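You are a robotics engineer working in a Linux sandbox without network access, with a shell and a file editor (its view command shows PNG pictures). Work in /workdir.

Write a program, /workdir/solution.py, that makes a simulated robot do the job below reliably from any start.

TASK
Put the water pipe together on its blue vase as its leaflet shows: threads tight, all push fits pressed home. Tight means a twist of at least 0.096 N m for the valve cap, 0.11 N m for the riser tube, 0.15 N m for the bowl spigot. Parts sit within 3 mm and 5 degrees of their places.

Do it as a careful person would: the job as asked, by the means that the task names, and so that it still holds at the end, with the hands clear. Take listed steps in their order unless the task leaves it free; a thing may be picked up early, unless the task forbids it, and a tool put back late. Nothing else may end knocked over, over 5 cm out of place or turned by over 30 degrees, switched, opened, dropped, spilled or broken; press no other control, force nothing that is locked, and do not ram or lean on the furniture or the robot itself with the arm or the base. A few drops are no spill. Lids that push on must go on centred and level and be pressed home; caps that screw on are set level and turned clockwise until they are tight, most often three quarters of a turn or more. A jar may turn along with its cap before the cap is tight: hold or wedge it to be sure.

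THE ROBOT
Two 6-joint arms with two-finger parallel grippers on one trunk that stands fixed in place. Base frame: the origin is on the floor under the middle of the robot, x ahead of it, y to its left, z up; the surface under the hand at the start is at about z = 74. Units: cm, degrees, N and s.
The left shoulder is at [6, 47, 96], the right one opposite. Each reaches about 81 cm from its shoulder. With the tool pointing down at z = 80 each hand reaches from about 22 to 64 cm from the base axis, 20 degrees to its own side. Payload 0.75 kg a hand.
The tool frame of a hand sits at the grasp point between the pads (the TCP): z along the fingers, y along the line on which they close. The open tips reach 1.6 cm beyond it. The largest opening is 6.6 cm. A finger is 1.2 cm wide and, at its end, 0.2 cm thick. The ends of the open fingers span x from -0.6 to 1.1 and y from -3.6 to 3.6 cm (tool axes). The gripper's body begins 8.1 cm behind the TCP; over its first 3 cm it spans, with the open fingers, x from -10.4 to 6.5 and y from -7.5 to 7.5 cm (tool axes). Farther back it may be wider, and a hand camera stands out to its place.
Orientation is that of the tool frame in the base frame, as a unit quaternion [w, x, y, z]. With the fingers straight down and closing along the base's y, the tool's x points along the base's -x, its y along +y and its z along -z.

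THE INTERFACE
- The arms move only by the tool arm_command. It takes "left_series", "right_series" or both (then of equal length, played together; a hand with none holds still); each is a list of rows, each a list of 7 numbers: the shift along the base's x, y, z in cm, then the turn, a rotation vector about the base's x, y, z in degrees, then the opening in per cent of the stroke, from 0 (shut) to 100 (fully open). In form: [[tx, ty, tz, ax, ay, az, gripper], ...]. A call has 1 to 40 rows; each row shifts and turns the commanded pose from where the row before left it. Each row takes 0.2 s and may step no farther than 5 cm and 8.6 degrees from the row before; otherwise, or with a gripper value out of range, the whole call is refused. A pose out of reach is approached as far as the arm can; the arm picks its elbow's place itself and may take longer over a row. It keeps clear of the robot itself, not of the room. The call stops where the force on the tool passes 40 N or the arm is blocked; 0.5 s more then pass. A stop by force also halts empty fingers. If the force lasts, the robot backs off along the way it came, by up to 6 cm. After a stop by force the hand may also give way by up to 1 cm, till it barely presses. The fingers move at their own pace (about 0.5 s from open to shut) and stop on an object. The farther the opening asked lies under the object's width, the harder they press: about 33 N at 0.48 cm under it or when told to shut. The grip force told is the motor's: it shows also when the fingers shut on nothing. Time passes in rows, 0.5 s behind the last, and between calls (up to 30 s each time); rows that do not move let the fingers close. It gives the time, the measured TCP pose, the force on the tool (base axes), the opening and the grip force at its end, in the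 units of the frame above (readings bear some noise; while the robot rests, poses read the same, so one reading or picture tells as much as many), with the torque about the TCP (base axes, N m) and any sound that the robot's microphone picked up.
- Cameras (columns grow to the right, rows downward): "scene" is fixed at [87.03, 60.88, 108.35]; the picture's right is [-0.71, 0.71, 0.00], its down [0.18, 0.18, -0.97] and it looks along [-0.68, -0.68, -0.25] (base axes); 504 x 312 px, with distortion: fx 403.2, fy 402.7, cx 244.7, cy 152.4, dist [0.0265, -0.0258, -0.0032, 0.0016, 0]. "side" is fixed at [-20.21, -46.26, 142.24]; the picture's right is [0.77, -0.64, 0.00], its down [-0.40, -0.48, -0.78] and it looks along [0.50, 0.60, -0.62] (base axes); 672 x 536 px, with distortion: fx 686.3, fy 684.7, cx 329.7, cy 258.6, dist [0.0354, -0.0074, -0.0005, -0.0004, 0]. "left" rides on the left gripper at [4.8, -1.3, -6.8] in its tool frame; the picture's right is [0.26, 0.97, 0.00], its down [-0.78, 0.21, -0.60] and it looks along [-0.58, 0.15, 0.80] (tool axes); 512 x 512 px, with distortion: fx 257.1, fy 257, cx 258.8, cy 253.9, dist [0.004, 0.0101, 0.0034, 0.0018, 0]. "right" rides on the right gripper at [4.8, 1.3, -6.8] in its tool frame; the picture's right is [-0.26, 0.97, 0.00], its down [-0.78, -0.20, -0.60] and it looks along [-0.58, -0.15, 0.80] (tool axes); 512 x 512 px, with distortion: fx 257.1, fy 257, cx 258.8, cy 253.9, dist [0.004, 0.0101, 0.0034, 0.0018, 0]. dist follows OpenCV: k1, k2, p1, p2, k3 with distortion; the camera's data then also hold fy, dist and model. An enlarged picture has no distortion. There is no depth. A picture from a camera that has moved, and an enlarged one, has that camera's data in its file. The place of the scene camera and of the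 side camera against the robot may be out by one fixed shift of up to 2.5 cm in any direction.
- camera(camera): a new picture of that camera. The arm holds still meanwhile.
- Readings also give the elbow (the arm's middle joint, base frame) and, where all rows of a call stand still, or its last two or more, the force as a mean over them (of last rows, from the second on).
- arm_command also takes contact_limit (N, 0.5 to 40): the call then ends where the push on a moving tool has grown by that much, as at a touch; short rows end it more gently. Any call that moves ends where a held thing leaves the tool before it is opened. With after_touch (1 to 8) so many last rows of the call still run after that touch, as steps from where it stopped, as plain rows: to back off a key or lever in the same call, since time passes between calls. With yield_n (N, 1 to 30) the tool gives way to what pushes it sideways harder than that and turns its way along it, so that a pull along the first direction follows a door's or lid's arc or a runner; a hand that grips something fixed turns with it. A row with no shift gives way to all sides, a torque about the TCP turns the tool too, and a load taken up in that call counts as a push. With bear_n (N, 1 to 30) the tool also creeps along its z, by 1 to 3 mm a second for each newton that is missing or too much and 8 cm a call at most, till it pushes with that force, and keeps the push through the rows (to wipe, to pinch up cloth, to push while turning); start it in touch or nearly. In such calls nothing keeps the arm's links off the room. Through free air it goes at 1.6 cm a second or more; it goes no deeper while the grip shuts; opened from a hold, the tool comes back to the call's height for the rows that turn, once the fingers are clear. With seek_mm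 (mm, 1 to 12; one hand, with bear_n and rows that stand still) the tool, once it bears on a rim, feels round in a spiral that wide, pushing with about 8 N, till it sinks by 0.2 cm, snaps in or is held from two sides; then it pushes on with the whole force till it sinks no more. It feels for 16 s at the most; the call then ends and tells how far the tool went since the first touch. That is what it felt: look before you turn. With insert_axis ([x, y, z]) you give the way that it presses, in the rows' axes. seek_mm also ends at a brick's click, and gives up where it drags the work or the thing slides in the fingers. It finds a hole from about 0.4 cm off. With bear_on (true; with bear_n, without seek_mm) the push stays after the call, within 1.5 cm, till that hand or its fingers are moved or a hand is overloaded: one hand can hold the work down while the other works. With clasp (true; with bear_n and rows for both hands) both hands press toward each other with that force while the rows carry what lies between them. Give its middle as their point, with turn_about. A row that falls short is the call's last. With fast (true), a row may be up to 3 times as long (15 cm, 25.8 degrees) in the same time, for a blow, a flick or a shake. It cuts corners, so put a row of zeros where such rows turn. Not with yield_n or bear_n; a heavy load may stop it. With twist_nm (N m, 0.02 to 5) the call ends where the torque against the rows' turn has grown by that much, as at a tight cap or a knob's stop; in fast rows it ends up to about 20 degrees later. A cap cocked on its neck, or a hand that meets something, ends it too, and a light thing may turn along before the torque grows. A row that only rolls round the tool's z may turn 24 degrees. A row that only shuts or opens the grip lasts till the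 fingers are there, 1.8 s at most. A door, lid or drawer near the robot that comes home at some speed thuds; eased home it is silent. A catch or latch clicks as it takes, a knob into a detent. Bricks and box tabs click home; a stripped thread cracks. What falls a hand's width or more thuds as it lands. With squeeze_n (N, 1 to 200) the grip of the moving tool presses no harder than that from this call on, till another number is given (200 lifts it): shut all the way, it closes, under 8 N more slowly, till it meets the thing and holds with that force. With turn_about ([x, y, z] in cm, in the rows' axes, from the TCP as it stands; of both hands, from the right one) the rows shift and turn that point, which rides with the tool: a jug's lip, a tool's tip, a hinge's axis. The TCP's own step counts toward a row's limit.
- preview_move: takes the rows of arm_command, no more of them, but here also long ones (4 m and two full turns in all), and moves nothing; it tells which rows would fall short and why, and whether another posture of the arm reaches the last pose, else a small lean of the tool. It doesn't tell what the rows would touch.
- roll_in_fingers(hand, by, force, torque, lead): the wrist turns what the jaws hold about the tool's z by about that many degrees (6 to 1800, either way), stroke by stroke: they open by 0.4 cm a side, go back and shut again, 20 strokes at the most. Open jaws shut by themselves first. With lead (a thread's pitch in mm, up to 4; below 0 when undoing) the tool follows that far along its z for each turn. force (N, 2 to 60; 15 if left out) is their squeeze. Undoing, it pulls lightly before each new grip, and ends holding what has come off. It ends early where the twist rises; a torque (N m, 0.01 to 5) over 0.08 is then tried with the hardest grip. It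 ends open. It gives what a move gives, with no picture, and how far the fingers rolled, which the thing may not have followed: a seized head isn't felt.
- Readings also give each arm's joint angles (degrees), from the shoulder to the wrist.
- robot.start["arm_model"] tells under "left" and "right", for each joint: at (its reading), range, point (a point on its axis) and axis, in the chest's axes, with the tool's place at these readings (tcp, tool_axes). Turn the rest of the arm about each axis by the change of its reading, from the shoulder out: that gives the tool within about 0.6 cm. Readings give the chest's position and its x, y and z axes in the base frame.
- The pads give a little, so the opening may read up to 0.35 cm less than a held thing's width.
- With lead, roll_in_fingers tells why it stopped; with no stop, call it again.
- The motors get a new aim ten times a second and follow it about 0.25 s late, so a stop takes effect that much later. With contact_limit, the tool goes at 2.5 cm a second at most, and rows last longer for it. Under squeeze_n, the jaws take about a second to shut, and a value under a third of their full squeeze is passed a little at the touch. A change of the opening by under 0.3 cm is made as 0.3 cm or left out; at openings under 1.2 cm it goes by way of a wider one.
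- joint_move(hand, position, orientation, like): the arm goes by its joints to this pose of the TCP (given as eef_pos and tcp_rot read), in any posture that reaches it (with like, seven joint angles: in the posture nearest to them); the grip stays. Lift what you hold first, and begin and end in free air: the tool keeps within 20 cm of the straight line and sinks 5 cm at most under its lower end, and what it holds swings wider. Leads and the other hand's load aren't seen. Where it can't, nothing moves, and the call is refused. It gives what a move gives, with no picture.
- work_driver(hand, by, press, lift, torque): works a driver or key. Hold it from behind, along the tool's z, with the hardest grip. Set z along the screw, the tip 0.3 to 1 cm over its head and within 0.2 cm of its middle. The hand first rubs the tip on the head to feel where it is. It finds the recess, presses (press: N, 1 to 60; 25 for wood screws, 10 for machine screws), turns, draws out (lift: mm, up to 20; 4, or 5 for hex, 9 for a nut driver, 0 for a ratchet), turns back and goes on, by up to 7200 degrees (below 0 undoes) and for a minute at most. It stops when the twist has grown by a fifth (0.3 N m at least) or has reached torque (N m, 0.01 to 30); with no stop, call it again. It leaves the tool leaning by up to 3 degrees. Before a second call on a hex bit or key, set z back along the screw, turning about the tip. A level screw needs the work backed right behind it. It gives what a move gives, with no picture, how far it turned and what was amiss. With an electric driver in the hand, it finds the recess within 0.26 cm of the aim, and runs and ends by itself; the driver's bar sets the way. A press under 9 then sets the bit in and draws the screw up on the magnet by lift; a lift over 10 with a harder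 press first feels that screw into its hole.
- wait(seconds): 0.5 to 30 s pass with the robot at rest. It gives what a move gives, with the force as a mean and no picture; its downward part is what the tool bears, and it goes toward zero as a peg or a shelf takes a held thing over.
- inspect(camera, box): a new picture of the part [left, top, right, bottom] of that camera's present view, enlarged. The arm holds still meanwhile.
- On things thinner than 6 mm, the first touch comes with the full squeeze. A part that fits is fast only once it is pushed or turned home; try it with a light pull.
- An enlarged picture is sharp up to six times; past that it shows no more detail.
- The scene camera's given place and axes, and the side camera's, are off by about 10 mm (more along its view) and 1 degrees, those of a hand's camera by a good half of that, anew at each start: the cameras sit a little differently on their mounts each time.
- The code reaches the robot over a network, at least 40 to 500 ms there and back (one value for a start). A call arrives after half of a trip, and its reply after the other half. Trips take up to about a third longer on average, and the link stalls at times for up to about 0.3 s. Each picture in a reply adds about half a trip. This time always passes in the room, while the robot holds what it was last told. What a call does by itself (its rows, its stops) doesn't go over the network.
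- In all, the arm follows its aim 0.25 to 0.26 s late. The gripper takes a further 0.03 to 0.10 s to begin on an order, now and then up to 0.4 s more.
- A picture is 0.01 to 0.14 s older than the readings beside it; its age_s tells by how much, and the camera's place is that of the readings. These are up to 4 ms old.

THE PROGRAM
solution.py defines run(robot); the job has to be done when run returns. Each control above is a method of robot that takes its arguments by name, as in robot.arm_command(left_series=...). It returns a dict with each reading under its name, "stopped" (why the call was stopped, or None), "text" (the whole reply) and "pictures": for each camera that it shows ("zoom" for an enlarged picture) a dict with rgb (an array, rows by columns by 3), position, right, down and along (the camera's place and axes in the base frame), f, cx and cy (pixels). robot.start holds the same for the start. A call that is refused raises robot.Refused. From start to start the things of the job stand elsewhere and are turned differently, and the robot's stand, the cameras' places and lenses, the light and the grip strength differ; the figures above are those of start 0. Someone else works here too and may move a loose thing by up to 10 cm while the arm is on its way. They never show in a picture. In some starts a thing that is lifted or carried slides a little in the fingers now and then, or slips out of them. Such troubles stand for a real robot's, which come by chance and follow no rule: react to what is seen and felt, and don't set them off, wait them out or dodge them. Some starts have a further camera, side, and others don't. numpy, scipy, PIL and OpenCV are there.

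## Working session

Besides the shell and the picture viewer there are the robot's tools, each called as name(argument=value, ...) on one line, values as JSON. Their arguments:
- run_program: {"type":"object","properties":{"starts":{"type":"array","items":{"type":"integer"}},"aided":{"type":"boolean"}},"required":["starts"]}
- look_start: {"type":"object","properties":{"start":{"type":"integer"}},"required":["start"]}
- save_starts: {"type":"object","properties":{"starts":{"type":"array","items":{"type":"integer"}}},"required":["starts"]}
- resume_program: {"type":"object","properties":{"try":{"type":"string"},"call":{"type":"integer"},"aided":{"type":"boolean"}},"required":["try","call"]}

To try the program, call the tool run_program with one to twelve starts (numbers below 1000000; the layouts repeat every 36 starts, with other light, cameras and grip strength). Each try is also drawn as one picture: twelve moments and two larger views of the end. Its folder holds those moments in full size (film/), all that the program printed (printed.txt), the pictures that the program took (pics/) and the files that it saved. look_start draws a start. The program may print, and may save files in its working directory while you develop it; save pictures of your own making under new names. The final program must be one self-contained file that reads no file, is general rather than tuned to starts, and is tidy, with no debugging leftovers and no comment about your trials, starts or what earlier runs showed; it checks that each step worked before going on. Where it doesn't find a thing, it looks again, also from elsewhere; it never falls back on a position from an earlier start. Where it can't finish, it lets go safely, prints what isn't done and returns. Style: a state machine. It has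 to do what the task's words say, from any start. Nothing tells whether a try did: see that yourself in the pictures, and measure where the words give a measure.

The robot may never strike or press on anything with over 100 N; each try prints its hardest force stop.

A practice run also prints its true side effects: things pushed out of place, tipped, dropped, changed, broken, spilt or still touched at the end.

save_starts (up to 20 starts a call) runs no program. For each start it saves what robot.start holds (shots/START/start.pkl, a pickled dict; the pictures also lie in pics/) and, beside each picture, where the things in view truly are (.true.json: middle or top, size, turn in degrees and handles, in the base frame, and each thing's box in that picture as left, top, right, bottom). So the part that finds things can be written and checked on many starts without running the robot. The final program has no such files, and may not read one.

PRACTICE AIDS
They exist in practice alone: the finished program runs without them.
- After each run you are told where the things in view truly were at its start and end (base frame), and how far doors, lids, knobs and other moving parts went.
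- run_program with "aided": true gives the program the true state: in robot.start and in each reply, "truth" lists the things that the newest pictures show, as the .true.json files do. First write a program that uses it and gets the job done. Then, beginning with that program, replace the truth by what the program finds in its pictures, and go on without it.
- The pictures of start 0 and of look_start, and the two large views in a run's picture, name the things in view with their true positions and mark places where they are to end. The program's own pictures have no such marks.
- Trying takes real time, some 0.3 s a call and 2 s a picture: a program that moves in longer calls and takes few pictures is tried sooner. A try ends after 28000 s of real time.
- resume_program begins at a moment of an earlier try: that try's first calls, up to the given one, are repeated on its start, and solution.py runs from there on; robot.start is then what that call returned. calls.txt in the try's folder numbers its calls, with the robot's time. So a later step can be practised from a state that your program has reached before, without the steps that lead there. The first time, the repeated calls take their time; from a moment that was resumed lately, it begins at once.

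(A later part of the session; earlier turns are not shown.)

```bash
cd /workdir/dev; cat src/i_look.py; cat exp/trace.py; cat ov sm rg d36
```

```text
# ---------------------------------------------------------------- getting about and looking round

COLOURED = ("blue", "clay", "green", "orange", "wood", "brass", "red")
GREY = ("white", "black", "steel")
WORK_MIDDLE = np.array([40.0, 0.0, TABLE])
BOXES = ([128, 0, 384, 256], [0, 0, 256, 256], [256, 0, 512, 256])
POINTERS = ("hub", "black seal", "valve cap")


def verdict(checks):
    """True if any of these checks saw its thing, else False if any missed it in plain view, else None."""
    return max((bool(check) for check in checks if check is not None), default=None)


class Crew:
    """The two arms, which keep out of each other's way and lend each other their eyes."""

    def __init__(self, robot):
        self.world = World(robot)
        self.arms, self.things, self.chart = self.world.arms, self.world.things, self.world.chart
        self.floor, self.todo, self.reserved = TABLE + 15, list(STEPS), []

    @property
    def newest(self):
        """The part that is being fitted; those fitted before it move only with the vase."""
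        return self.things[self.todo[0].name] if self.todo else None

    def seat(self, step):
        """The pose in which a part is home; once the hub is in, it is turned as the hub is."""
        pose, hub = self.things[step.onto].pose @ step.seat, self.things["hub"]
        return spun_like(pose, hub.pose) if hub.base.name == "vase" else pose

    def space(self, arm, *unless, headroom=0.0):
        return Space(self.world, arm, max(self.floor, TABLE + headroom), self.reserved, unless)

    def travel(self, arm, goal):
        """Takes an arm to a posture round all that is known to be in the way."""
        for attempt, margin in enumerate((2.0, 1.8, 1.2, 0.7)):
            route = self.space(arm).route(goal, margin)
            if route is not None:
                arm.move(route, 3.0 if arm.held else 4.0)
                if abs(arm.tool.q - goal).max() < 6:
                    return
            elif attempt == 0 and goal is not PARK and not arm.other.busy:
                self.park(arm.other)
        raise Trouble(f"the {arm.hand} arm found no clear way")

    def park(self, arm):
        arm.claims = arm.other.claims = []
        self.travel(arm, PARK)

    def approach(self, arm, pose, *later):
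        """Takes the tool to a pose, with the other arm clear of that and of the poses that are to follow."""
        near = arm.tool.solve(later[-1].R, later[-1].p)[0]
        postures = np.array([arm.tool.solve(each.R, each.p, near)[0] for each in (pose, *later)])
        space, arm.other.claims = self.space(arm), []
        if not arm.other.busy and space.apart(postures, space.balls()).min() < 2.5:
            self.park(arm.other)
        arm.failures.append(later[-1])
        self.travel(arm, postures[0])
        arm.failures.pop()
        arm.claims = list(postures)

    def go_see(self, arm, *view):
        """Takes an arm to the best viewpoint, if there is one, high enough to clear parts that may have strayed."""
        q = self.space(arm, headroom=4.0).viewpoint(*view)
        if q is not None:
            self.travel(arm, q)
        return q is not None

    def calibrate(self, arm):
        """Learns where the hand's camera sits, from pictures of the fingers at two openings."""
        for opening in (3.0, Arm.STROKE):
            arm.set_fingers(opening)
            shot = Shot(self.world, arm, [120, 120, 400, 400])
            fit = shot.match(arm.tool, fingers(round(arm.width, 2))[0])
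            if fit.score > 0.3:
                shot.absorb(arm.tool, fit)

    def hope(self, wanted, near):
        """Rates the chart's squares as places of missing things: near a point, or among the other parts."""
        leads = [thing.middle for thing in self.world.known() if thing.name not in FIXTURES and thing.trust > SURE]
        middle = np.mean([*leads, WORK_MIDDLE], 0) if near is None else near
        hope = np.exp(-norm((self.chart.spots - middle)[..., :2] / ([28, 40] if near is None else 14), axis=-1) ** (
            2 if near is None else 1))
        hope *= np.clip(self.chart.away(self.chart.clutter()) / 8, 0.05, 1)
        if self.things["leaflet"].known:
            behind = self.things["leaflet"].pose.inv @ self.chart.spots
            hope *= (behind[..., 0] < -8) | (abs(behind[..., 1]) > 21)
        for thing in map(self.things.get, wanted):
            if 0 < thing.trust <= SURE:
                hope += 6 * (norm((self.chart.spots - thing.middle)[..., :2], axis=-1) < 6)
        return hope

    def search(self, wanted, views, near=None):
        """Looks over the table, from one place after another, until the wanted things are found."""
        self.chart.searched[:] = 0
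        sights = [EZ]
        for count in range(views):
            if all(self.things[name].trust > SURE for name in wanted):
                break
            promise = ndimage.gaussian_filter(self.hope(wanted, near) * 0.4 ** self.chart.searched, 7, mode="constant")
            spot = self.chart.spots[np.unravel_index(promise.argmax(), promise.shape)]
            self.chart.searched += norm(self.chart.spots - spot, axis=-1) < 9
            arm = min(self.arms, key=lambda arm: norm(spot - arm.model.shoulder))
            ring = spot + np.array([4 * level(azimuth) + EZ for azimuth in range(0, 360, 45)])
            if norm((arm.other.tool.pose.p - spot)[:2]) < 32:
                self.park(arm.other)
            arm.spread()
            arm.other.claims = []
            if self.go_see(arm, ring, (30, 34, 40), (50, 62, 74, 86), lambda sight, distance: (
                    -3 * sight[:, 2] - distance / 10 - (sight @ np.transpose(sights)).max(1) ** 9)):
                sights.append(unit(spot - arm.tool.camera.pose.p))
                self.sweep(arm, len(wanted) == 1 or count > 7)

    def sweep(self, arm, fallen):
        self.world.relax()
        shots = [Shot(self.world, arm, box) for box in BOXES]
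        for shot in shots:
            self.world.review(shot)
            self.world.scan(shot, COLOURED, fallen)
        if self.floor > TABLE:
            self.world.seek_leaflet(arm)
        for shot in shots:
            self.world.scan(shot, GREY, fallen)
        for shot in shots:
            self.chart.add(shot)

    def pipe(self):
        """The vase and the parts that are fast on it, those that show most clearly first."""
        parts = [thing for thing in self.world.known() if thing.base.name == "vase" and thing is not self.newest]
        return sorted(parts, key=lambda part: (PAINT[part.name] == "steel", -part.shape.radius))

    def look(self, arm, thing, margin=1.0):
        """Checks a thing in a close picture."""
        return self.world.check(Shot.of(self.world, arm, thing, margin), thing, thing if thing is self.newest else thing.base)

    def look_at_pipe(self, arm, point=None, radius=None):
        """Checks the pipe and then the newest part, in a picture of one place or of it all; gives both verdicts."""
        vase = self.things["vase"]
        if point is None:
            top = self.seat(self.todo[0]) @ self.newest.pivot
            point, radius = (vase.middle + top) / 2, max(norm(vase.middle - top) / 2 + 3, 8)
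        shot = Shot(self.world, arm, arm.box_round(point, radius))
        fits = {part.name: self.world.check(shot, part, None if part.name in ("hose spigot", "riser", "dish") else vase, 0.45)
                for part in self.pipe() if part.name == self.todo[0].onto or part.name != "ball" and shot.shows(part.middle)}
        seen = verdict(fits.values()) if verdict(map(fits.get, POINTERS)) is not False else False
        return seen, self.world.check(shot, self.newest, self.newest)

    def make_sure(self, arm, thing, insist=True):
        """Checks that a thing is where it is believed to be, if need be through the other hand's camera."""
        seen = self.look(arm, thing)
        if not seen and (insist or seen is False):
            if not arm.other.busy:
                self.watch(arm.other, thing, arm.tool)
            if not self.look(arm.other, thing):
                lost = thing if thing is self.newest else thing.base
                lost.trust = SURE if lost.parent or lost.name == "vase" else 0.0
                raise Trouble(f"the {thing.name} was not seen where it should be")

    def find_again(self, thing):
        """Looks for a thing near its place in a hand or on the pipe, and then over the table."""
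        placed = thing.parent or thing.name == "vase"
        if not ((placed or thing.middle[2] > TABLE + 7) and self.find_near(thing)):
            thing.trust *= not placed
            self.search([thing.name], 10, thing.middle if thing.sightings else None)
            if not thing.known or thing.name == "vase" and not self.find_near(thing):
                thing.trust, thing.sightings = min(thing.trust, SURE), thing.sightings * bool(placed)
                raise Trouble(f"the {thing.name} was not found")
        thing.trust = max(thing.trust, SURE + 0.01)
        self.world.settle(self.things["vase"])
        for arm in self.arms:
            if arm.held and arm.held.parent is not arm.tool:
                arm.held = None

    def find_near(self, thing):
        """Looks from one side after another, ever more widely, round the place where a thing is believed to be."""
        arm = min((arm for arm in self.arms if not arm.held), key=lambda arm: norm(thing.middle - arm.model.shoulder))
        pointers, sights = [part for part in self.pipe() if part.name in POINTERS and part.base is thing], []
        for share in (1, 3, 7) if thing.name == "vase" else (1, 2, 3):
            thing.jostle(0.7 if thing is arm.other.held else share)
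            sights.append(self.watch(arm, thing, arm.tool, thing.middle + 8 * bool(pointers) * EZ, sights))
            if thing is arm.other.held:
                pairs = itertools.product(range(-96, 97, 12), [0] if thing.shape.round else range(-72, 73, 12))
                found = self.find_turn(arm, thing, [thing], PINCH, [rot(EY * a) @ rot(thing.local.axis * b) for a, b in pairs])
            else:
                fit = self.look(arm, thing, 1 + share)
                found = fit and fit.score > 0.45 and (not pointers or self.find_turn(
                    arm, thing, pointers, thing.middle + 9 * EZ, [rot(EZ * turn) for turn in range(0, 360, 10)]))
            if found:
                return True
        return False

    def find_turn(self, arm, thing, parts, point, rotations):
        """Tries these rotations of a thing, about a point of what bears it, against a picture of its parts."""
        start, middle = thing.local, thing.pose @ thing.local.inv @ point
        shot = Shot(self.world, arm, arm.box_round(middle, 1.3 * thing.shape.radius + 1))
        inward, blockers = shot.camera.pose.inv, shot.blockers(*(part.shape for part in parts), SHAPES["hose spigot"])

        def agreement(R, closely=False):
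            thing.local = start.turned(R, point)
            return sum(shot.match(part, part.shape).score if closely else
                       search(shot.view, part.shape, inward @ part.pose, 0.7, blockers)[0][0] for part in parts)

        thing.jostle(0.7)
        likely = [np.eye(3)] + sorted(rotations, key=agreement, reverse=True)[:5]
        agreement(max(likely, key=functools.partial(agreement, closely=True)))
        found = any([self.world.check(shot, part, least=0.47) for part in parts])
        if not found:
            thing.local = start
        return found

    def face_leaflet(self):
        """Looks at the leaflet from far enough off to see both of its ends."""
        leaflet = self.things["leaflet"]
        spot = leaflet.middle if leaflet.known else WORK_MIDDLE + [30, 0, 12]
        arm = min(self.arms, key=lambda arm: norm(spot - arm.model.shoulder))
        self.park(arm.other)
        if self.go_see(arm, spot[None] - 2 * EX, (42, 48, 54), (15, 25, 35), lambda sight, distance: (
                5 * sight[:, 0] + distance / 10)):
            leaflet.trust /= 2
            self.world.seek_leaflet(arm)

    def watch(self, arm, thing, reference, point=None, shunned=()):
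        """Takes an arm to where its camera tells most about how a thing lies against another; gives its line of sight."""
        point, radius = thing.middle if point is None else point, min(thing.shape.radius, 2.0)
        doubt = self.world.doubt_between(thing, reference, point)[:3, :3] + 0.02 ** 2 * np.eye(3)

        def worth(sight, distance):
            along = sight[:, :, None] * sight[:, None]
            gain = (along / 0.012 ** 2 + (np.eye(3) - along) / 0.0015 ** 2) / distance[:, None, None] ** 2
            left = np.trace(np.linalg.inv(np.linalg.inv(doubt) + gain), axis1=1, axis2=2)
            return -np.log(left) - distance / 12 - sum(4 * np.exp(6 * (sight @ old - 1)) for old in shunned)

        ring = point + np.array([radius * level(azimuth) + z * EZ for azimuth in range(0, 360, 45) for z in (-0.7, 0.7)])
        arm.spread()
        arm.claims = []
        views = ((26, 32), (30, 45)) if thing.name == "vase" else ((15, 19, 24, 31), (12, 24, 38))
        self.go_see(arm, ring, *views, worth)
        return unit(point - arm.tool.camera.pose.p)


# ---- development tracing (not part of the final program)
import resource, pickle, time, os, sys, traceback
cv2.setNumThreads(1); resource.setrlimit(resource.RLIMIT_CPU,(1200,1200))
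np.set_printoptions(precision=2,suppress=True,linewidth=220)
NAME={'water pipe vase':'vase','large white seal':'white seal','water pipe hub':'hub','valve ball':'ball','small black seal':'black seal','valve cap':'valve cap','hose spigot':'hose spigot','riser tube':'riser','brass collar':'collar','green stem bead':'bead','coal dish':'dish','bowl spigot':'bowl spigot','orange bowl seal':'orange seal','clay pipe head':'head','coal lid':'lid'}
J=[None]
class T: noise=0; pipe=[]; f=None; n=0; t=0; truth={}; fresh={}; pics=0; last=None
def log(*a):
    if T.f is None: T.f=open('log.txt','w')
    print(T.n,*[round(float(x),2) if isinstance(x,(float,np.floating)) else x for x in a],file=T.f,flush=True)
USUAL=('eef_pos','tcp_rot','force','torque','width','angles','elbow','chest','time','text','pictures','truth','stopped','joints allow','stops so far')
class Spy:
    def __init__(s,robot): s.robot=robot; s.start=robot.start; s.Refused=robot.Refused
    def __getattr__(s,name):
        def call(**k):
            r=getattr(s.robot,name)(**k); T.n+=1; T.t=r.get('time',T.t)
            if r.get('truth'): T.fresh={NAME[t['name']]:t for t in r['truth'] if t['name'] in NAME}; T.truth.update(T.fresh)
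            if name not in('camera','inspect'):
                T.last=r; h=k.get('hand') or ('left' if 'left_series' in k else 'right')
                log('   .',name[:4],h[0],len(k.get(h+'_series',[])),{a:b for a,b in k.items() if 'series' not in a and a!='hand'} or '',np.array(r[h+'_eef_pos']),'F',np.array(r[h+'_force']),'Mz',r[h+'_wrist_torque'][2],'w',r[h+'_width'],r[h+'_grip_force'],r['stopped'] or '',{a:b for a,b in r.items() if not any(u in a for u in USUAL)} or '')
            if r.get('heard'): T.noise=2
            if T.noise and name in('camera','inspect') and T.fresh: T.noise-=1; log('  Z',*[f"{n[:5]} {t['foot_top_z'][0]}/{t['centre'][2]}/{t['foot_top_z'][1]}" for n,t in T.fresh.items() if t['centre'][2]>82])
            return r
        return call
def overlay(fit,text,size=300):
    view,shape,pose=fit.view,fit.shape,fit.pose
    uv=view.project(pose@shape.corners); lo,hi=np.maximum(uv.min(0),0),np.minimum(uv.max(0),view.size); s=max((hi-lo).max()*1.3,20); c=(lo+hi)/2; k=size/s
    M=np.array([[k,0,size/2-k*c[0]],[0,k,size/2-k*c[1]]]); im=cv2.warpAffine(view.rgb,M,(size,size),flags=cv2.INTER_CUBIC)
    if hasattr(fit,'agreement') and len(fit.agreement)==len(fit.outline.uv):
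        for (u,v),a in zip(fit.outline.uv*k+M[:,2],fit.agreement): cv2.circle(im,(int(u*16),int(v*16)),10,(0,255,0) if a>.35 else (255,0,0),-1,cv2.LINE_AA,4)
    im=np.ascontiguousarray(im[::-1,::-1,::-1]); cv2.putText(im,text,(3,14),0,.45,(0,255,255),1)
    T.pics+=1; cv2.imwrite(f'fit_{T.n:04d}_{T.pics:04d}_{text.split(":")[0].replace(" ","_")}.jpg',im)
def after(cls,name):
    def wrap_(hook):
        old=getattr(cls,name)
        def new(*a,**k): r=old(*a,**k); hook(r,*a,**k); return r
        new.__name__=name; setattr(cls,name,new)
    return wrap_
def told(th):
    t=T.fresh.get(th.name)
    return f"{th.middle} t{angle(th.pose.axis,EZ):.1f}"+(f" loc {th.local.p}" if th.parent else '')+(f" TRUE {t['centre']} t{t['tilt']} y{t['yaw']:.0f}" if t else '')
@after(Shot,'match')
def _(fit,shot,frame,shape,*a):
    if not a: T.fit=fit
@after(World,'check')
def _(r,world,shot,th,*a,**k):
    f=r or T.fit
    if f is not T.fit: log('  MOVED',th.name,T.fit.score)
    if r is None and f.share<.15: return
    if th.base.name=='vase' and th is not J[0].newest and r is not False and sys._getframe(2).f_code.co_name in('<listcomp>','look_at_pipe'):
        T.pipe.append(f"{th.name[:3]}{'' if r else '?'}{int(f.score*100)}"+(f"!{f.surprise:.0f}" if getattr(f,'surprise',0)>8 else '')); return
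    if T.pipe:
        h=world.things['hub']; h=h if h.parent and h is not J[0].newest else world.things['vase']; t=T.fresh.get(h.name) or T.fresh.get('vase')
        log('  pipe',*T.pipe,h.middle[:2],f"{heading(h.pose.R[:,0]):.0f}",*((t['centre'],t['yaw'],f"t{t['tilt']}") if t else ())); T.pipe=[]
    if not QUIET[0] or r is False: 
        log('  check',shot.arm.hand[0],th.name,'ok' if r else r,f.score,f.share,round(getattr(f,'surprise',-1)),told(th)); overlay(f,f'{th.name}: {T.n} {f.score:.2f} {"ok" if r else r}')
QUIET=[0]
_review=World.review
def review(w,s): QUIET[0]=1; _review(w,s); QUIET[0]=0
World.review=review
@after(World,'admit')
def _(r,world,shot,th,fit): log('  FOUND',shot.arm.hand[0],th.name,fit.score,'weak',fit.weakest(),told(th)); overlay(fit,f'found {th.name}: {T.n} {fit.score:.2f}')
@after(Shot,'sheet')
def _(r,shot): log('  sheet',r[0],r[1].p,heading(r[1].R[:,0]))
class Saver(pickle.Pickler):
    def persistent_id(s,o):
        if isinstance(o,Spy): return ('robot',0)
        if isinstance(o,type) and globals().get(o.__name__) is o: return ('cls',o.__name__)
        if isinstance(o,Shape): return ('shape',[k for k in SHAPES if SHAPES[k] is o][0])
        if isinstance(o,Step): return ('step',STEPS.index(o))
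def save(job,state):
    with open(f'ck_{T.n:04d}_{state}.pkl','wb') as f: Saver(f).dump((job,state,T.n))
def load(path,robot):
    class L(pickle.Unpickler):
        def persistent_load(s,i): return {'robot':lambda k:robot,'cls':globals().get,'shape':SHAPES.get,'step':STEPS.__getitem__}[i[0]](i[1])
    job,state,T.n=L(open(path,'rb')).load()
    for k,v in dict(ready=job.__dict__.get('site') is None,states=0,bumps=[],pressed=[],mended=job.world.sounds['pop'],checks=collections.Counter()).items(): job.__dict__.setdefault(k,v)
    if job.__dict__.get('site') is None: job.site=job.things['vase'].pose.p
    if not hasattr(job.world,'sounds'):
        done=[s for s in STEPS if s not in job.todo]; job.presses=0; job.target=None; job.worker=job.arms[0]
        job.world.sounds=job.arms[0].sounds=job.arms[1].sounds=collections.Counter(snap=sum(bool(s.press) for s in done))
        for s in done: job.attach(s,0,.015,.25)
        if done: job.things['vase'].jostle(.5)
    return job,state
@after(Arm,'glide')
def _(r,arm,pose,*a,**k):
  if T.f is not sys.stdout: T.f.seek(T.f.tell()-1); print(' miss',(10*(arm.tool.pose@PINCH-pose@PINCH)).round(1),file=T.f)
def traced(job,state,stop=None):
    J[0]=job
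    while state:
        log('STATE',state.__name__,job.todo[0].name if job.todo else '',f'{T.t:.0f}s cpu {time.process_time():.0f} {resource.getrusage(0).ru_maxrss>>10}M'); save(job,state.__name__)
        if stop and stop(job,state.__name__): return
        try: state=job.attempt(state)
        except Exception: log(traceback.format_exc()); return
        e=job.errand
        if state and state.__name__ in('take','offer','fit','set_down','tug') and e and e.cost<np.inf: log('ERRAND',e.arm.hand,e.thing.name,e.cost,'fit' if job.arrive.__name__=='fit' and not e.onward else e.goal.p,(e.grip.pose@PINCH)[::2],'tilts',angle((e.start@e.grip.pose).axis,-EZ),angle((e.goal@e.grip.pose).axis,-EZ))
def begin(robot,ck=None,stop=None):
    robot=Spy(robot)
    if ck: job,state=load('/workdir/runs/'+ck,robot); job.robot=robot
    else:
        job,state=Job(robot),'survey'
        for a in job.arms: a.lens.rgb=None
    return job,getattr(job,state)
_play=Arm.play
def play(arm,aims,pace,**k):
    a,m,t=arm.aim.copy(),arm.tool.motors.copy(),T.t; r=_play(arm,aims,pace,**k)
    with open('moves.pk','ab') as f: pickle.dump((T.n,arm.hand,t,T.t,a,np.array(aims),m,arm.tool.motors.copy(),arm.sense.copy(),arm.lag(m),arm.lag(arm.tool.motors),sys._getframe(1).f_code.co_name,sys._getframe(1).f_locals.get('free')),f)
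    return r
Arm.play=play
Arm.steadies=False; Arm.failures=[]; Job.tries=Job.carries=0
import builtins
def print(*a,**k):
    if 'file' not in k and T.f is not sys.stdout: log('PRINT',*a)
    else: builtins.print(*a,**k)
#!/bin/bash
# ov run: last state and troubles of each start
for d in /workdir/runs/$1_start*; do echo "== ${d##*start}: $(grep STATE $d/log.txt | tail -1)"; grep "PRINT\|Error" $d/log.txt | sed -e 's/PRINT //; s/ (the readings are from after the stop)//; s/The \(.*\) took a twist of/\1/' | cut -c1-${W:-130}; done
#!/bin/bash
# sm run [pattern]: event summary
W=${W:-160} /workdir/dev/lg "$1" "${2:-.}" | grep "PRINT\|CONFIRM\|ERRAND\|HOLD\|IDLE\|STROKE [0-9].[0-9][0-9]\|TINT\|heard\|STOP\|Error\|File\|STATE \(fini\|give\|make\|offer\|set_\)" | sed -e 's/\[[^]]*\] F /F/' -e 's/ w [0-9. ]*{/ {/'
#!/bin/bash
# rg run from to: log lines of a call range
W=${W:-160} /workdir/dev/lg "$1" | awk -v a=$2 -v b=$3 '$1+0>=a && $1+0<=b'
#!/bin/bash
# d36 [starts]: dry runs, two at a time
cd /workdir/dev; echo ${@:-$(seq 0 35)} | xargs -n 3 -P 2 python3 dry36.py > /tmp/a.txt 2>&1; sort -n /tmp/a.txt | cut -c1-230
```

```bash
cd /workdir/dev; cat src/g_sight.py; cat ed.py; grep -n "def tool_axes" -A8 src/a_geom.py; grep -n "def unit" -A4 src/a_geom.py
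```

```text
# ---------------------------------------------------------------- learning from pictures

WORK_SPACE = np.array([[17.0, -54.0], [82.0, 54.0]])
LONG = ("hub", "riser", "hose spigot")
SURE = 0.28
SYMMETRY = {"hub": 180, "rack": 360, "block": 90}


def resting(name, pose):
    """The pose nearest to this one in which a thing rests firmly on the table."""
    middle, firm = pose @ SHAPES[name].middle, rests(name)[name in ("hub", "hose spigot"):]
    rest = min(firm, key=lambda rest: abs(angle(rest.axis, EZ) - angle(pose.axis, EZ)))
    pose = pose.turned(swing(pose.axis, rot(EZ * (heading(pose.axis) - heading(rest.axis))) @ rest.axis), middle)
    if name == "hub":
        pose = pose.turned(swing(pose.R[:, 0], pose.R[:, 0] * [1, 1, 0]), middle)
    return pose.shifted(EZ * (rest @ SHAPES[name].middle - middle))


class Shot:
    """A picture from a hand's camera, to be used before that arm moves on."""

    def __init__(self, world, arm, box=None):
        self.world, self.arm, self.camera = world, arm, arm.tool.camera
        self.view = arm.picture(box)

    @classmethod
    def of(cls, world, arm, thing, margin=1.0):
        return cls(world, arm, arm.box_round(thing.middle, thing.shape.radius + margin))

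    def blockers(self, *unless):
        inward = self.camera.pose.inv
        return [(shape, inward @ pose) for shape, pose in self.world.solids() if shape not in unless]

    def shows(self, point):
        point = self.camera.pose.inv @ point
        return point[2] > 1 and self.view.holds(self.view.project(point))

    def slopes(self, frame, shape):
        point = frame.pose @ shape.middle
        return twice(self.camera.pose.R.T) @ (frame.slopes(point) - self.camera.slopes(point))

    def match(self, frame, shape, slack=variances([0.06, 0.06, 0.15], 1.0)):
        slopes = self.slopes(frame, shape)
        doubt = 2 * slopes @ self.world.belief.doubt @ slopes.T + slack
        return find(self.view, shape, self.camera.pose.inv @ frame.pose, self.blockers(shape), doubt)

    def tint(self, fit, name):
        """The share of a fitted thing that has the right colour."""
        points = fit.pose @ fit.shape.facing(fit.pose.inv.p)
        points = points[self.view.holds(self.view.project(points)) & ~hidden(points, fit.blockers)]
        if len(points) < 3:
            return 0.0
        return painted(sample(self.view.colour, self.view.project(points)[None]), PAINT[name]).mean()

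    def convinces(self, fit, name):
        """Whether a fit is whole enough to stand for a new find; seen end-on, a long part is like any knob."""
        if fit.share < 0.6 or name in LONG and abs(fit.pose.axis @ unit(fit.pose.p)) > 0.93 and fit.score < 0.55:
            return False
        return fit.weakest() > (0.25 if name in LONG else 0.38) and self.tint(fit, name) > 0.3

    def below(self, uv, height):
        """The point at this height that a pixel shows."""
        camera = self.camera.pose
        ray = self.view.ray(uv) @ camera.R.T
        return camera.p + ray * (height - camera.p[2]) / np.minimum(ray[..., 2:], -0.05)

    def beside(self, solids):
        """The pixels that look at the work space and show none of these placed shapes."""
        w, h = self.view.size
        spots = self.below(np.stack(np.meshgrid(np.arange(2, w, 4), np.arange(2, h, 4)), -1), TABLE + 2)
        mask = ((spots[..., :2] > WORK_SPACE[0]) & (spots[..., :2] < WORK_SPACE[1])).all(-1)
        mask = cv2.resize(mask.astype(np.uint8), (w, h))
        for shape, pose in solids:
            for solid in shape.solids:
                points = pose @ solid.corners
                if (points[:, 2] > 0.8).sum() > 2:
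                    points[:, 2] = np.maximum(points[:, 2], 0.8)
                    corners = cv2.convexHull(self.view.project(points).astype(np.int32))
                    cv2.fillConvexPoly(mask, corners, 0)
                    cv2.polylines(mask, [corners], True, 0, 9)
        return mask > 0

    def patches(self, paint, radius, mask):
        """The pixels at the middles of patches of about this colour and size."""
        colour = self.view.colour
        here = painted(colour, paint) & mask
        if paint == "steel":
            shine = np.log(colour[..., 2] + 0.3)
            streaked = cv2.dilate(abs(shine - cv2.GaussianBlur(shine, (0, 0), 3)), np.ones((5, 5), np.uint8)) > 0.07
            here = streaked & (cv2.erode(here.astype(np.uint8), np.ones((7, 7), np.uint8)) > 0)
        if paint == "white":
            here &= colour[..., 2] > 1.2
        here = pooled(here.astype(np.float32), 4)
        size = 0.2 * radius * self.view.f / (self.camera.pose.p[2] - TABLE)
        strength = cv2.GaussianBlur(here, (0, 0), 0.6 * size) - cv2.GaussianBlur(here, (0, 0), 1.8 * size)
        found = []
        while strength.max() > 0.07 and len(found) < 5:
            v, u = np.unravel_index(strength.argmax(), strength.shape)
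            found.append(np.array([4 * u + 2, 4 * v + 2]))
            cv2.circle(strength, (int(u), int(v)), int(1.3 * size) + 2, 0, -1)
        return found

    def guesses(self, name, uv, reach, fallen):
        """How well each way of resting near this pixel suits the picture, as (score, name, pose in the room)."""
        shape, camera, found = SHAPES[name], self.camera.pose, []
        blockers = self.blockers(shape)
        props = [blocker for blocker in blockers if blocker[0] in (SHAPES["rack"], SHAPES["block"])]
        for rest in rests(name)[:None if fallen else 2 if name in LONG else 1]:
            middles = np.array([self.below(uv, (rest @ shape.middle)[2] + rise) for rise in (0, 0.7, 2.3)])
            spot = middles[hidden(camera.inv @ (middles - 0.4 * EZ), props).argmin()] - rest @ shape.middle
            upright = abs(rest.axis[2]) > 0.99
            for yaw in range(0, SYMMETRY.get(name, 1) if upright else 360, 15 if shape.radius > 3.5 else 30):
                pose = camera.inv @ Pose(rot(EZ * yaw), spot) @ rest
                if yaw == 0:
                    near = [blocker for blocker in blockers if in_line(shape, pose, *blocker)]
                score, pose = search(self.view, shape, pose, reach, near)[0]
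                found.append((score, name, camera @ pose))
        return sorted(found, key=first, reverse=True)

    def sheet(self):
        """The pose of the leaflet, as a sheet brighter than all round it, and how many cm of its border agree."""
        shine = cv2.dilate(self.view.tone.min(2), np.ones((3, 3), np.uint8))
        paper = cv2.dilate(painted(self.view.colour, "paper").astype(np.uint8), np.ones((5, 5), np.uint8))
        rays = self.view.ray(np.stack(np.meshgrid(*map(np.arange, self.view.size // 8)), -1).reshape(-1, 2) * 8 + 4)
        free = ~hidden(20 * rays, self.blockers()[:4]).reshape(self.view.size[::-1] // 8)
        foot, top = SHAPES["leaflet"].corners[[0, 4]] * [1, 0, 1]
        up, long = unit(top - foot), norm(top - foot)
        border = [(foot + y * EY + s * long * up, up * (2 * s - 1)) for y in range(-18, 19, 4) for s in (0, 1)]
        border += [(foot + 21 * s * EY + h * up, s * EY) for h in range(3, 30, 4) for s in (1, -1)]
        points = np.array([[point - 0.6 * out, point + 0.9 * out] for point, out in border])
        spots = np.stack(np.meshgrid(np.arange(58, 88, 0.8), np.arange(-32, 18, 1.0), [TABLE]), -1).reshape(-1, 3)
        found = []
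        for yaw in range(-14, 15, 2):
            uv = self.view.project(self.camera.pose.inv @ (points @ rot(EZ * yaw).T + spots[:, None, None]))
            u, v = np.moveaxis(np.clip(uv, 0, self.view.size - 1).astype(int), -1, 0)
            agree = np.clip((shine[v, u] @ [1, -1]) / 10, 0, 1) * paper[v, u][..., 0] - 0.5
            length = 8 * (agree * (self.view.holds(uv) & free[v // 8, u // 8]).all(-1)).sum(1)
            found.append((length.max(), Pose(rot(EZ * yaw), spots[length.argmax()])))
        return max(found, key=first)

    def absorb(self, frame, fit, limit=35.0):
        """Corrects the belief by a fit, unless the two are too much at odds."""
        middle = fit.pose @ fit.shape.middle
        flaw = variances(0.015, 200 if fit.shape is SHAPES["ball"] else min(1.0, 2.0 / fit.shape.radius))
        squashed = any(arm.held is frame and "seal" in frame.name for arm in self.world.arms)
        flaw[:3, :3] += np.outer(middle, middle) * ((0.06 if squashed else 0.012) / min(fit.shape.radius, 4.0)) ** 2
        for coarseness in (30.0, 1.0):
            slopes = fit.root @ self.slopes(frame, fit.shape)
            miss = -fit.misfit(self.camera.pose.inv @ frame.pose)
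            noise = coarseness * (1 + (0.52 / fit.score) ** 7) * (np.eye(6) + fit.root @ flaw @ fit.root.T)
            if coarseness > 1:
                fit.surprise = self.world.belief.surprise(slopes, miss, noise / 15)
                if fit.surprise > limit:
                    return False
            self.world.belief.learn(slopes, miss, noise)
        return True


class Chart:
    """What the pictures have shown of the table top, in squares of 1 cm."""

    def __init__(self):
        x, y = np.meshgrid(*(np.arange(low, high + 1) for low, high in WORK_SPACE.T), indexing="ij")
        self.spots = np.stack([x, y, np.full(x.shape, TABLE)], -1)
        self.seen, self.bare, self.searched = np.zeros((3, *x.shape))

    def add(self, shot):
        points = shot.camera.pose.inv @ self.spots
        uv = shot.view.project(points)
        seen = shot.view.holds(uv) & (sample(shot.beside(shot.blockers()).astype(np.float32), uv) > 0.5)
        seen = seen * np.clip((60 - norm(points, axis=-1)) / 20, 0, 1)
        self.seen += seen
        self.searched += seen
        self.bare += seen * (sample(shot.view.colour, uv)[..., 1] < 0.22)

    def wipe(self, spot, radius):
        stale = (norm((self.spots - spot)[..., :2], axis=-1) < radius) & (self.bare < 0.1 * self.seen)
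        self.seen[stale] = 0

    def away(self, squares):
        """For each square, the distance to the nearest of these."""
        return ndimage.distance_transform_edt(~squares) if squares.any() else np.full(squares.shape, 99.0)

    def clutter(self):
        """Squares on which something other than the table or a known thing was seen."""
        return ndimage.binary_opening((self.seen > 0.3) & (self.bare < 0.1 * self.seen), np.ones((2, 2)))

    def read(self, values, points):
        return ndimage.map_coordinates(values, np.moveaxis(points[..., :2] - WORK_SPACE[0], -1, 0), order=1, mode="nearest")


class World:
    def __init__(self, robot):
        self.belief, self.chart, self.sounds = Belief(), Chart(), collections.Counter()
        self.arms = [Arm(robot, self.belief, self.sounds, hand) for hand in HANDS]
        self.arms[0].other, self.arms[1].other = self.arms[::-1]
        self.things = {name: Thing(self.belief, name) for name in SHAPES}

    def known(self):
        return [thing for thing in self.things.values() if thing.known]

    def solids(self):
        hands = [(shape, arm.tool.pose) for arm in self.arms for shape in fingers(round(arm.width, 2))]
        return hands + [(thing.shape, thing.pose) for thing in self.known()]

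    def pin(self, thing, pose, shift, turn, limit=20.0):
        """Learns that a thing has a pose, along those of the room's axes for which the deviation is small."""
        slopes, noise = thing.slopes(thing.middle), variances(shift, turn)
        miss = difference(pose, thing.pose, thing.pivot)
        if self.belief.surprise(slopes, miss, noise) < limit:
            self.belief.learn(slopes, miss, noise)

    def settle(self, thing, slack=1.0):
        """Learns that a thing rests on the table, if it seems to."""
        pose = resting(thing.name, thing.pose)
        upright = abs(pose.axis[2]) > 0.99
        rack = self.things["rack"]
        if thing.name != "ball" and (upright or rack.known and norm(rack.middle - thing.middle) > 13):
            self.pin(thing, pose, slack * np.array([9, 9, 0.03 if upright else 0.08]),
                     slack * np.array([0.2, 0.2, 90]) if upright else 90, limit=14.0)

    def relax(self):
        """Lets newer pictures count for more than older ones."""
        for arm in self.arms:
            arm.tool.relax(0.004)
        for thing in self.known():
            if not thing.parent:
                thing.loosen(variances(0.05, 0.4))

    def doubt_between(self, frame, other, point):
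        slopes = frame.slopes(point) - other.slopes(point)
        return slopes @ self.belief.doubt @ slopes.T

    def check(self, shot, thing, mover=None, least=0.36):
        """Looks for a thing where it should be: the fit if it is there, None if it is out of sight, else False.

        The mover is the frame that takes the blame if the thing shows clearly better a little way off.
        """
        fit = shot.match(thing, thing.shape)
        if fit.share < (0.15 if fit.score > 0.65 else 0.3) and fit.outline.length < 10:
            return None
        if mover and fit.score < 0.62:
            moved = shot.match(thing, thing.shape, variances(0.5, 6.0))
            if moved.score > max(fit.score + 0.12, 0.5) and moved.share > max(0.8 * fit.share, 0.3):
                fit = moved
                mover.jostle()
        if 0.36 <= fit.score < least:
            return None
        seen = fit.score >= least and shot.tint(fit, thing.name) >= 0.25
        if seen and not shot.absorb(thing, fit):
            if mover and fit.score > 0.55:
                mover.jostle()
            seen = shot.absorb(thing, fit)
        if not seen:
            return False if fit.share > 0.6 else None
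        sight = unit(shot.camera.pose.p - thing.middle)
        if all(angle(sight, other) > 15 for other in thing.sightings):
            thing.sightings.append(sight)
            thing.trust += fit.score - 0.3
        return fit

    def review(self, shot):
        """Checks the known things in a picture, and forgets those that are missed more often than seen."""
        for thing in sorted(self.known(), key=lambda thing: -thing.shape.radius):
            if thing.name in PAINT and shot.shows(thing.middle):
                seen = thing.trust > SURE and self.check(shot, thing)
                if seen is False and not thing.parent and self.check(Shot.of(self, shot.arm, thing), thing) is False:
                    thing.trust = min(thing.trust - 0.25, SURE)

    def scan(self, shot, paints, fallen):
        """Looks in a picture for the missing things of these colours."""
        for paint in paints:
            for name in PAINTS[paint][3]:
                if self.things[name].trust > SURE or name == "block" and not self.things["rack"].known:
                    continue
                mask = shot.beside(shot.blockers(*[SHAPES["rack"], SHAPES["block"]] * (paint in ("red", "steel") or fallen)))
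                radius = min(SHAPES[name].radius, 5.0)
                leads = [shot.guesses(name, uv, 1.0 + 0.6 * radius, fallen)[0] for uv in shot.patches(paint, radius, mask)]
                for score, _, pose in sorted(leads, key=first, reverse=True)[:2]:
                    if score > (0.27 if name in LONG else 0.33) and self.things[name].trust <= SURE:
                        self.identify(shot.arm, name, pose, fallen)

    def identify(self, arm, name, pose, fallen):
        """Takes a close picture of what may be a missing thing, and weighs it against the others of its colour."""
        spot = pose @ SHAPES[name].middle
        shot = Shot(self, arm, arm.box_round(spot, SHAPES[name].radius + 1.2))
        camera = shot.camera.pose
        uv, fits = shot.view.project(camera.inv @ spot), []
        doubt = twice(camera.R.T) @ variances([0.5, 0.5, 0.9], 5.0) @ twice(camera.R)
        for rival in PAINTS[PAINT[name]][3]:
            shape = SHAPES[rival]
            if self.things[rival].trust > SURE and norm(self.things[rival].middle - spot) > shape.radius:
                continue
            guesses = shot.guesses(rival, uv, 1.0 + abs(shape.radius - SHAPES[name].radius), fallen or shape.radius < 2.5)
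            for score, _, guess in guesses[:2]:
                for spin in (0, 180) if rival == "hub" else (0,):
                    if score > max(0.26, guesses[0][0] - 0.08):
                        fit = find(shot.view, shape, camera.inv @ guess @ Pose(rot(EZ * spin)), shot.blockers(shape), doubt)
                        if shot.convinces(fit, rival):
                            odd = guess.axis[2] < 0.7 and rival not in LONG and not fallen
                            fits.append(((fit.score - 0.25 - 0.08 * odd) * fit.outline.length ** 0.4, rival, fit))
        if fits:
            _, name, fit = max(fits, key=first)
            if fit.score > 0.44 and fit.score - 0.3 > self.things[name].trust:
                self.admit(shot, self.things[name], fit)

    def admit(self, shot, thing, fit):
        pose = shot.camera.pose @ fit.pose
        if thing.name == "ball" or thing.name == "bead" and pose.axis[2] < 0:
            pose = pose.turned(swing(pose.axis, EZ if thing.name == "ball" else -pose.axis), pose @ thing.pivot)
        thing.put(spun_like(pose, thing.pose) if thing.shape.round else pose, variances(4.0, 12.0))
        thing.trust, thing.sightings = fit.score - 0.3, [unit(shot.camera.pose.p - thing.middle)]
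        shot.absorb(thing, fit)
        if thing.trust > SURE:
            self.settle(thing, 8.0)
        else:
            thing.loosen(variances(0.4, 4.0))
        self.chart.wipe(thing.middle, thing.shape.radius + 0.6 * thing.shape.height)

    def seek_leaflet(self, arm):
        length, pose = Shot(self, arm).sheet()
        leaflet = self.things["leaflet"]
        if (length - 25) / 70 > leaflet.trust:
            leaflet.put(pose, variances(1.0, 2.0))
            leaflet.trust = (length - 25) / 70
def sub(f,a,b,n=1):
    f='/workdir/dev/'+(f if '/' in f else 'src/'+[x for x in __import__('os').listdir('/workdir/dev/src') if x.startswith(f+'_')][0])
    s=open(f).read(); assert s.count(a)>=1,(f,a); assert n==0 or s.count(a)==1,('many',a); open(f,'w').write(s.replace(a,b))
114:def tool_axes(azimuth, tilt=0.0, roll=0.0):
115-    """Fingers down, then leaning by tilt so that they point toward azimuth, then rolled."""
116-    return rot(EZ * azimuth) @ rot(EY * (180.0 - tilt)) @ rot(EZ * roll)
117-
118-
119-def turns(axis, a):
120-    """A stack of rotations by the angles a (radians) about y (axis 1) or z (axis 2)."""
121-    R = np.zeros(np.shape(a) + (3, 3))
122-    i, j = (2, 0) if axis == 1 else (0, 1)
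27:def unit(v):
28-    v = np.asarray(v, float)
29-    return v / np.maximum(norm(v, axis=-1, keepdims=True), 1e-12)
30-
31-
```

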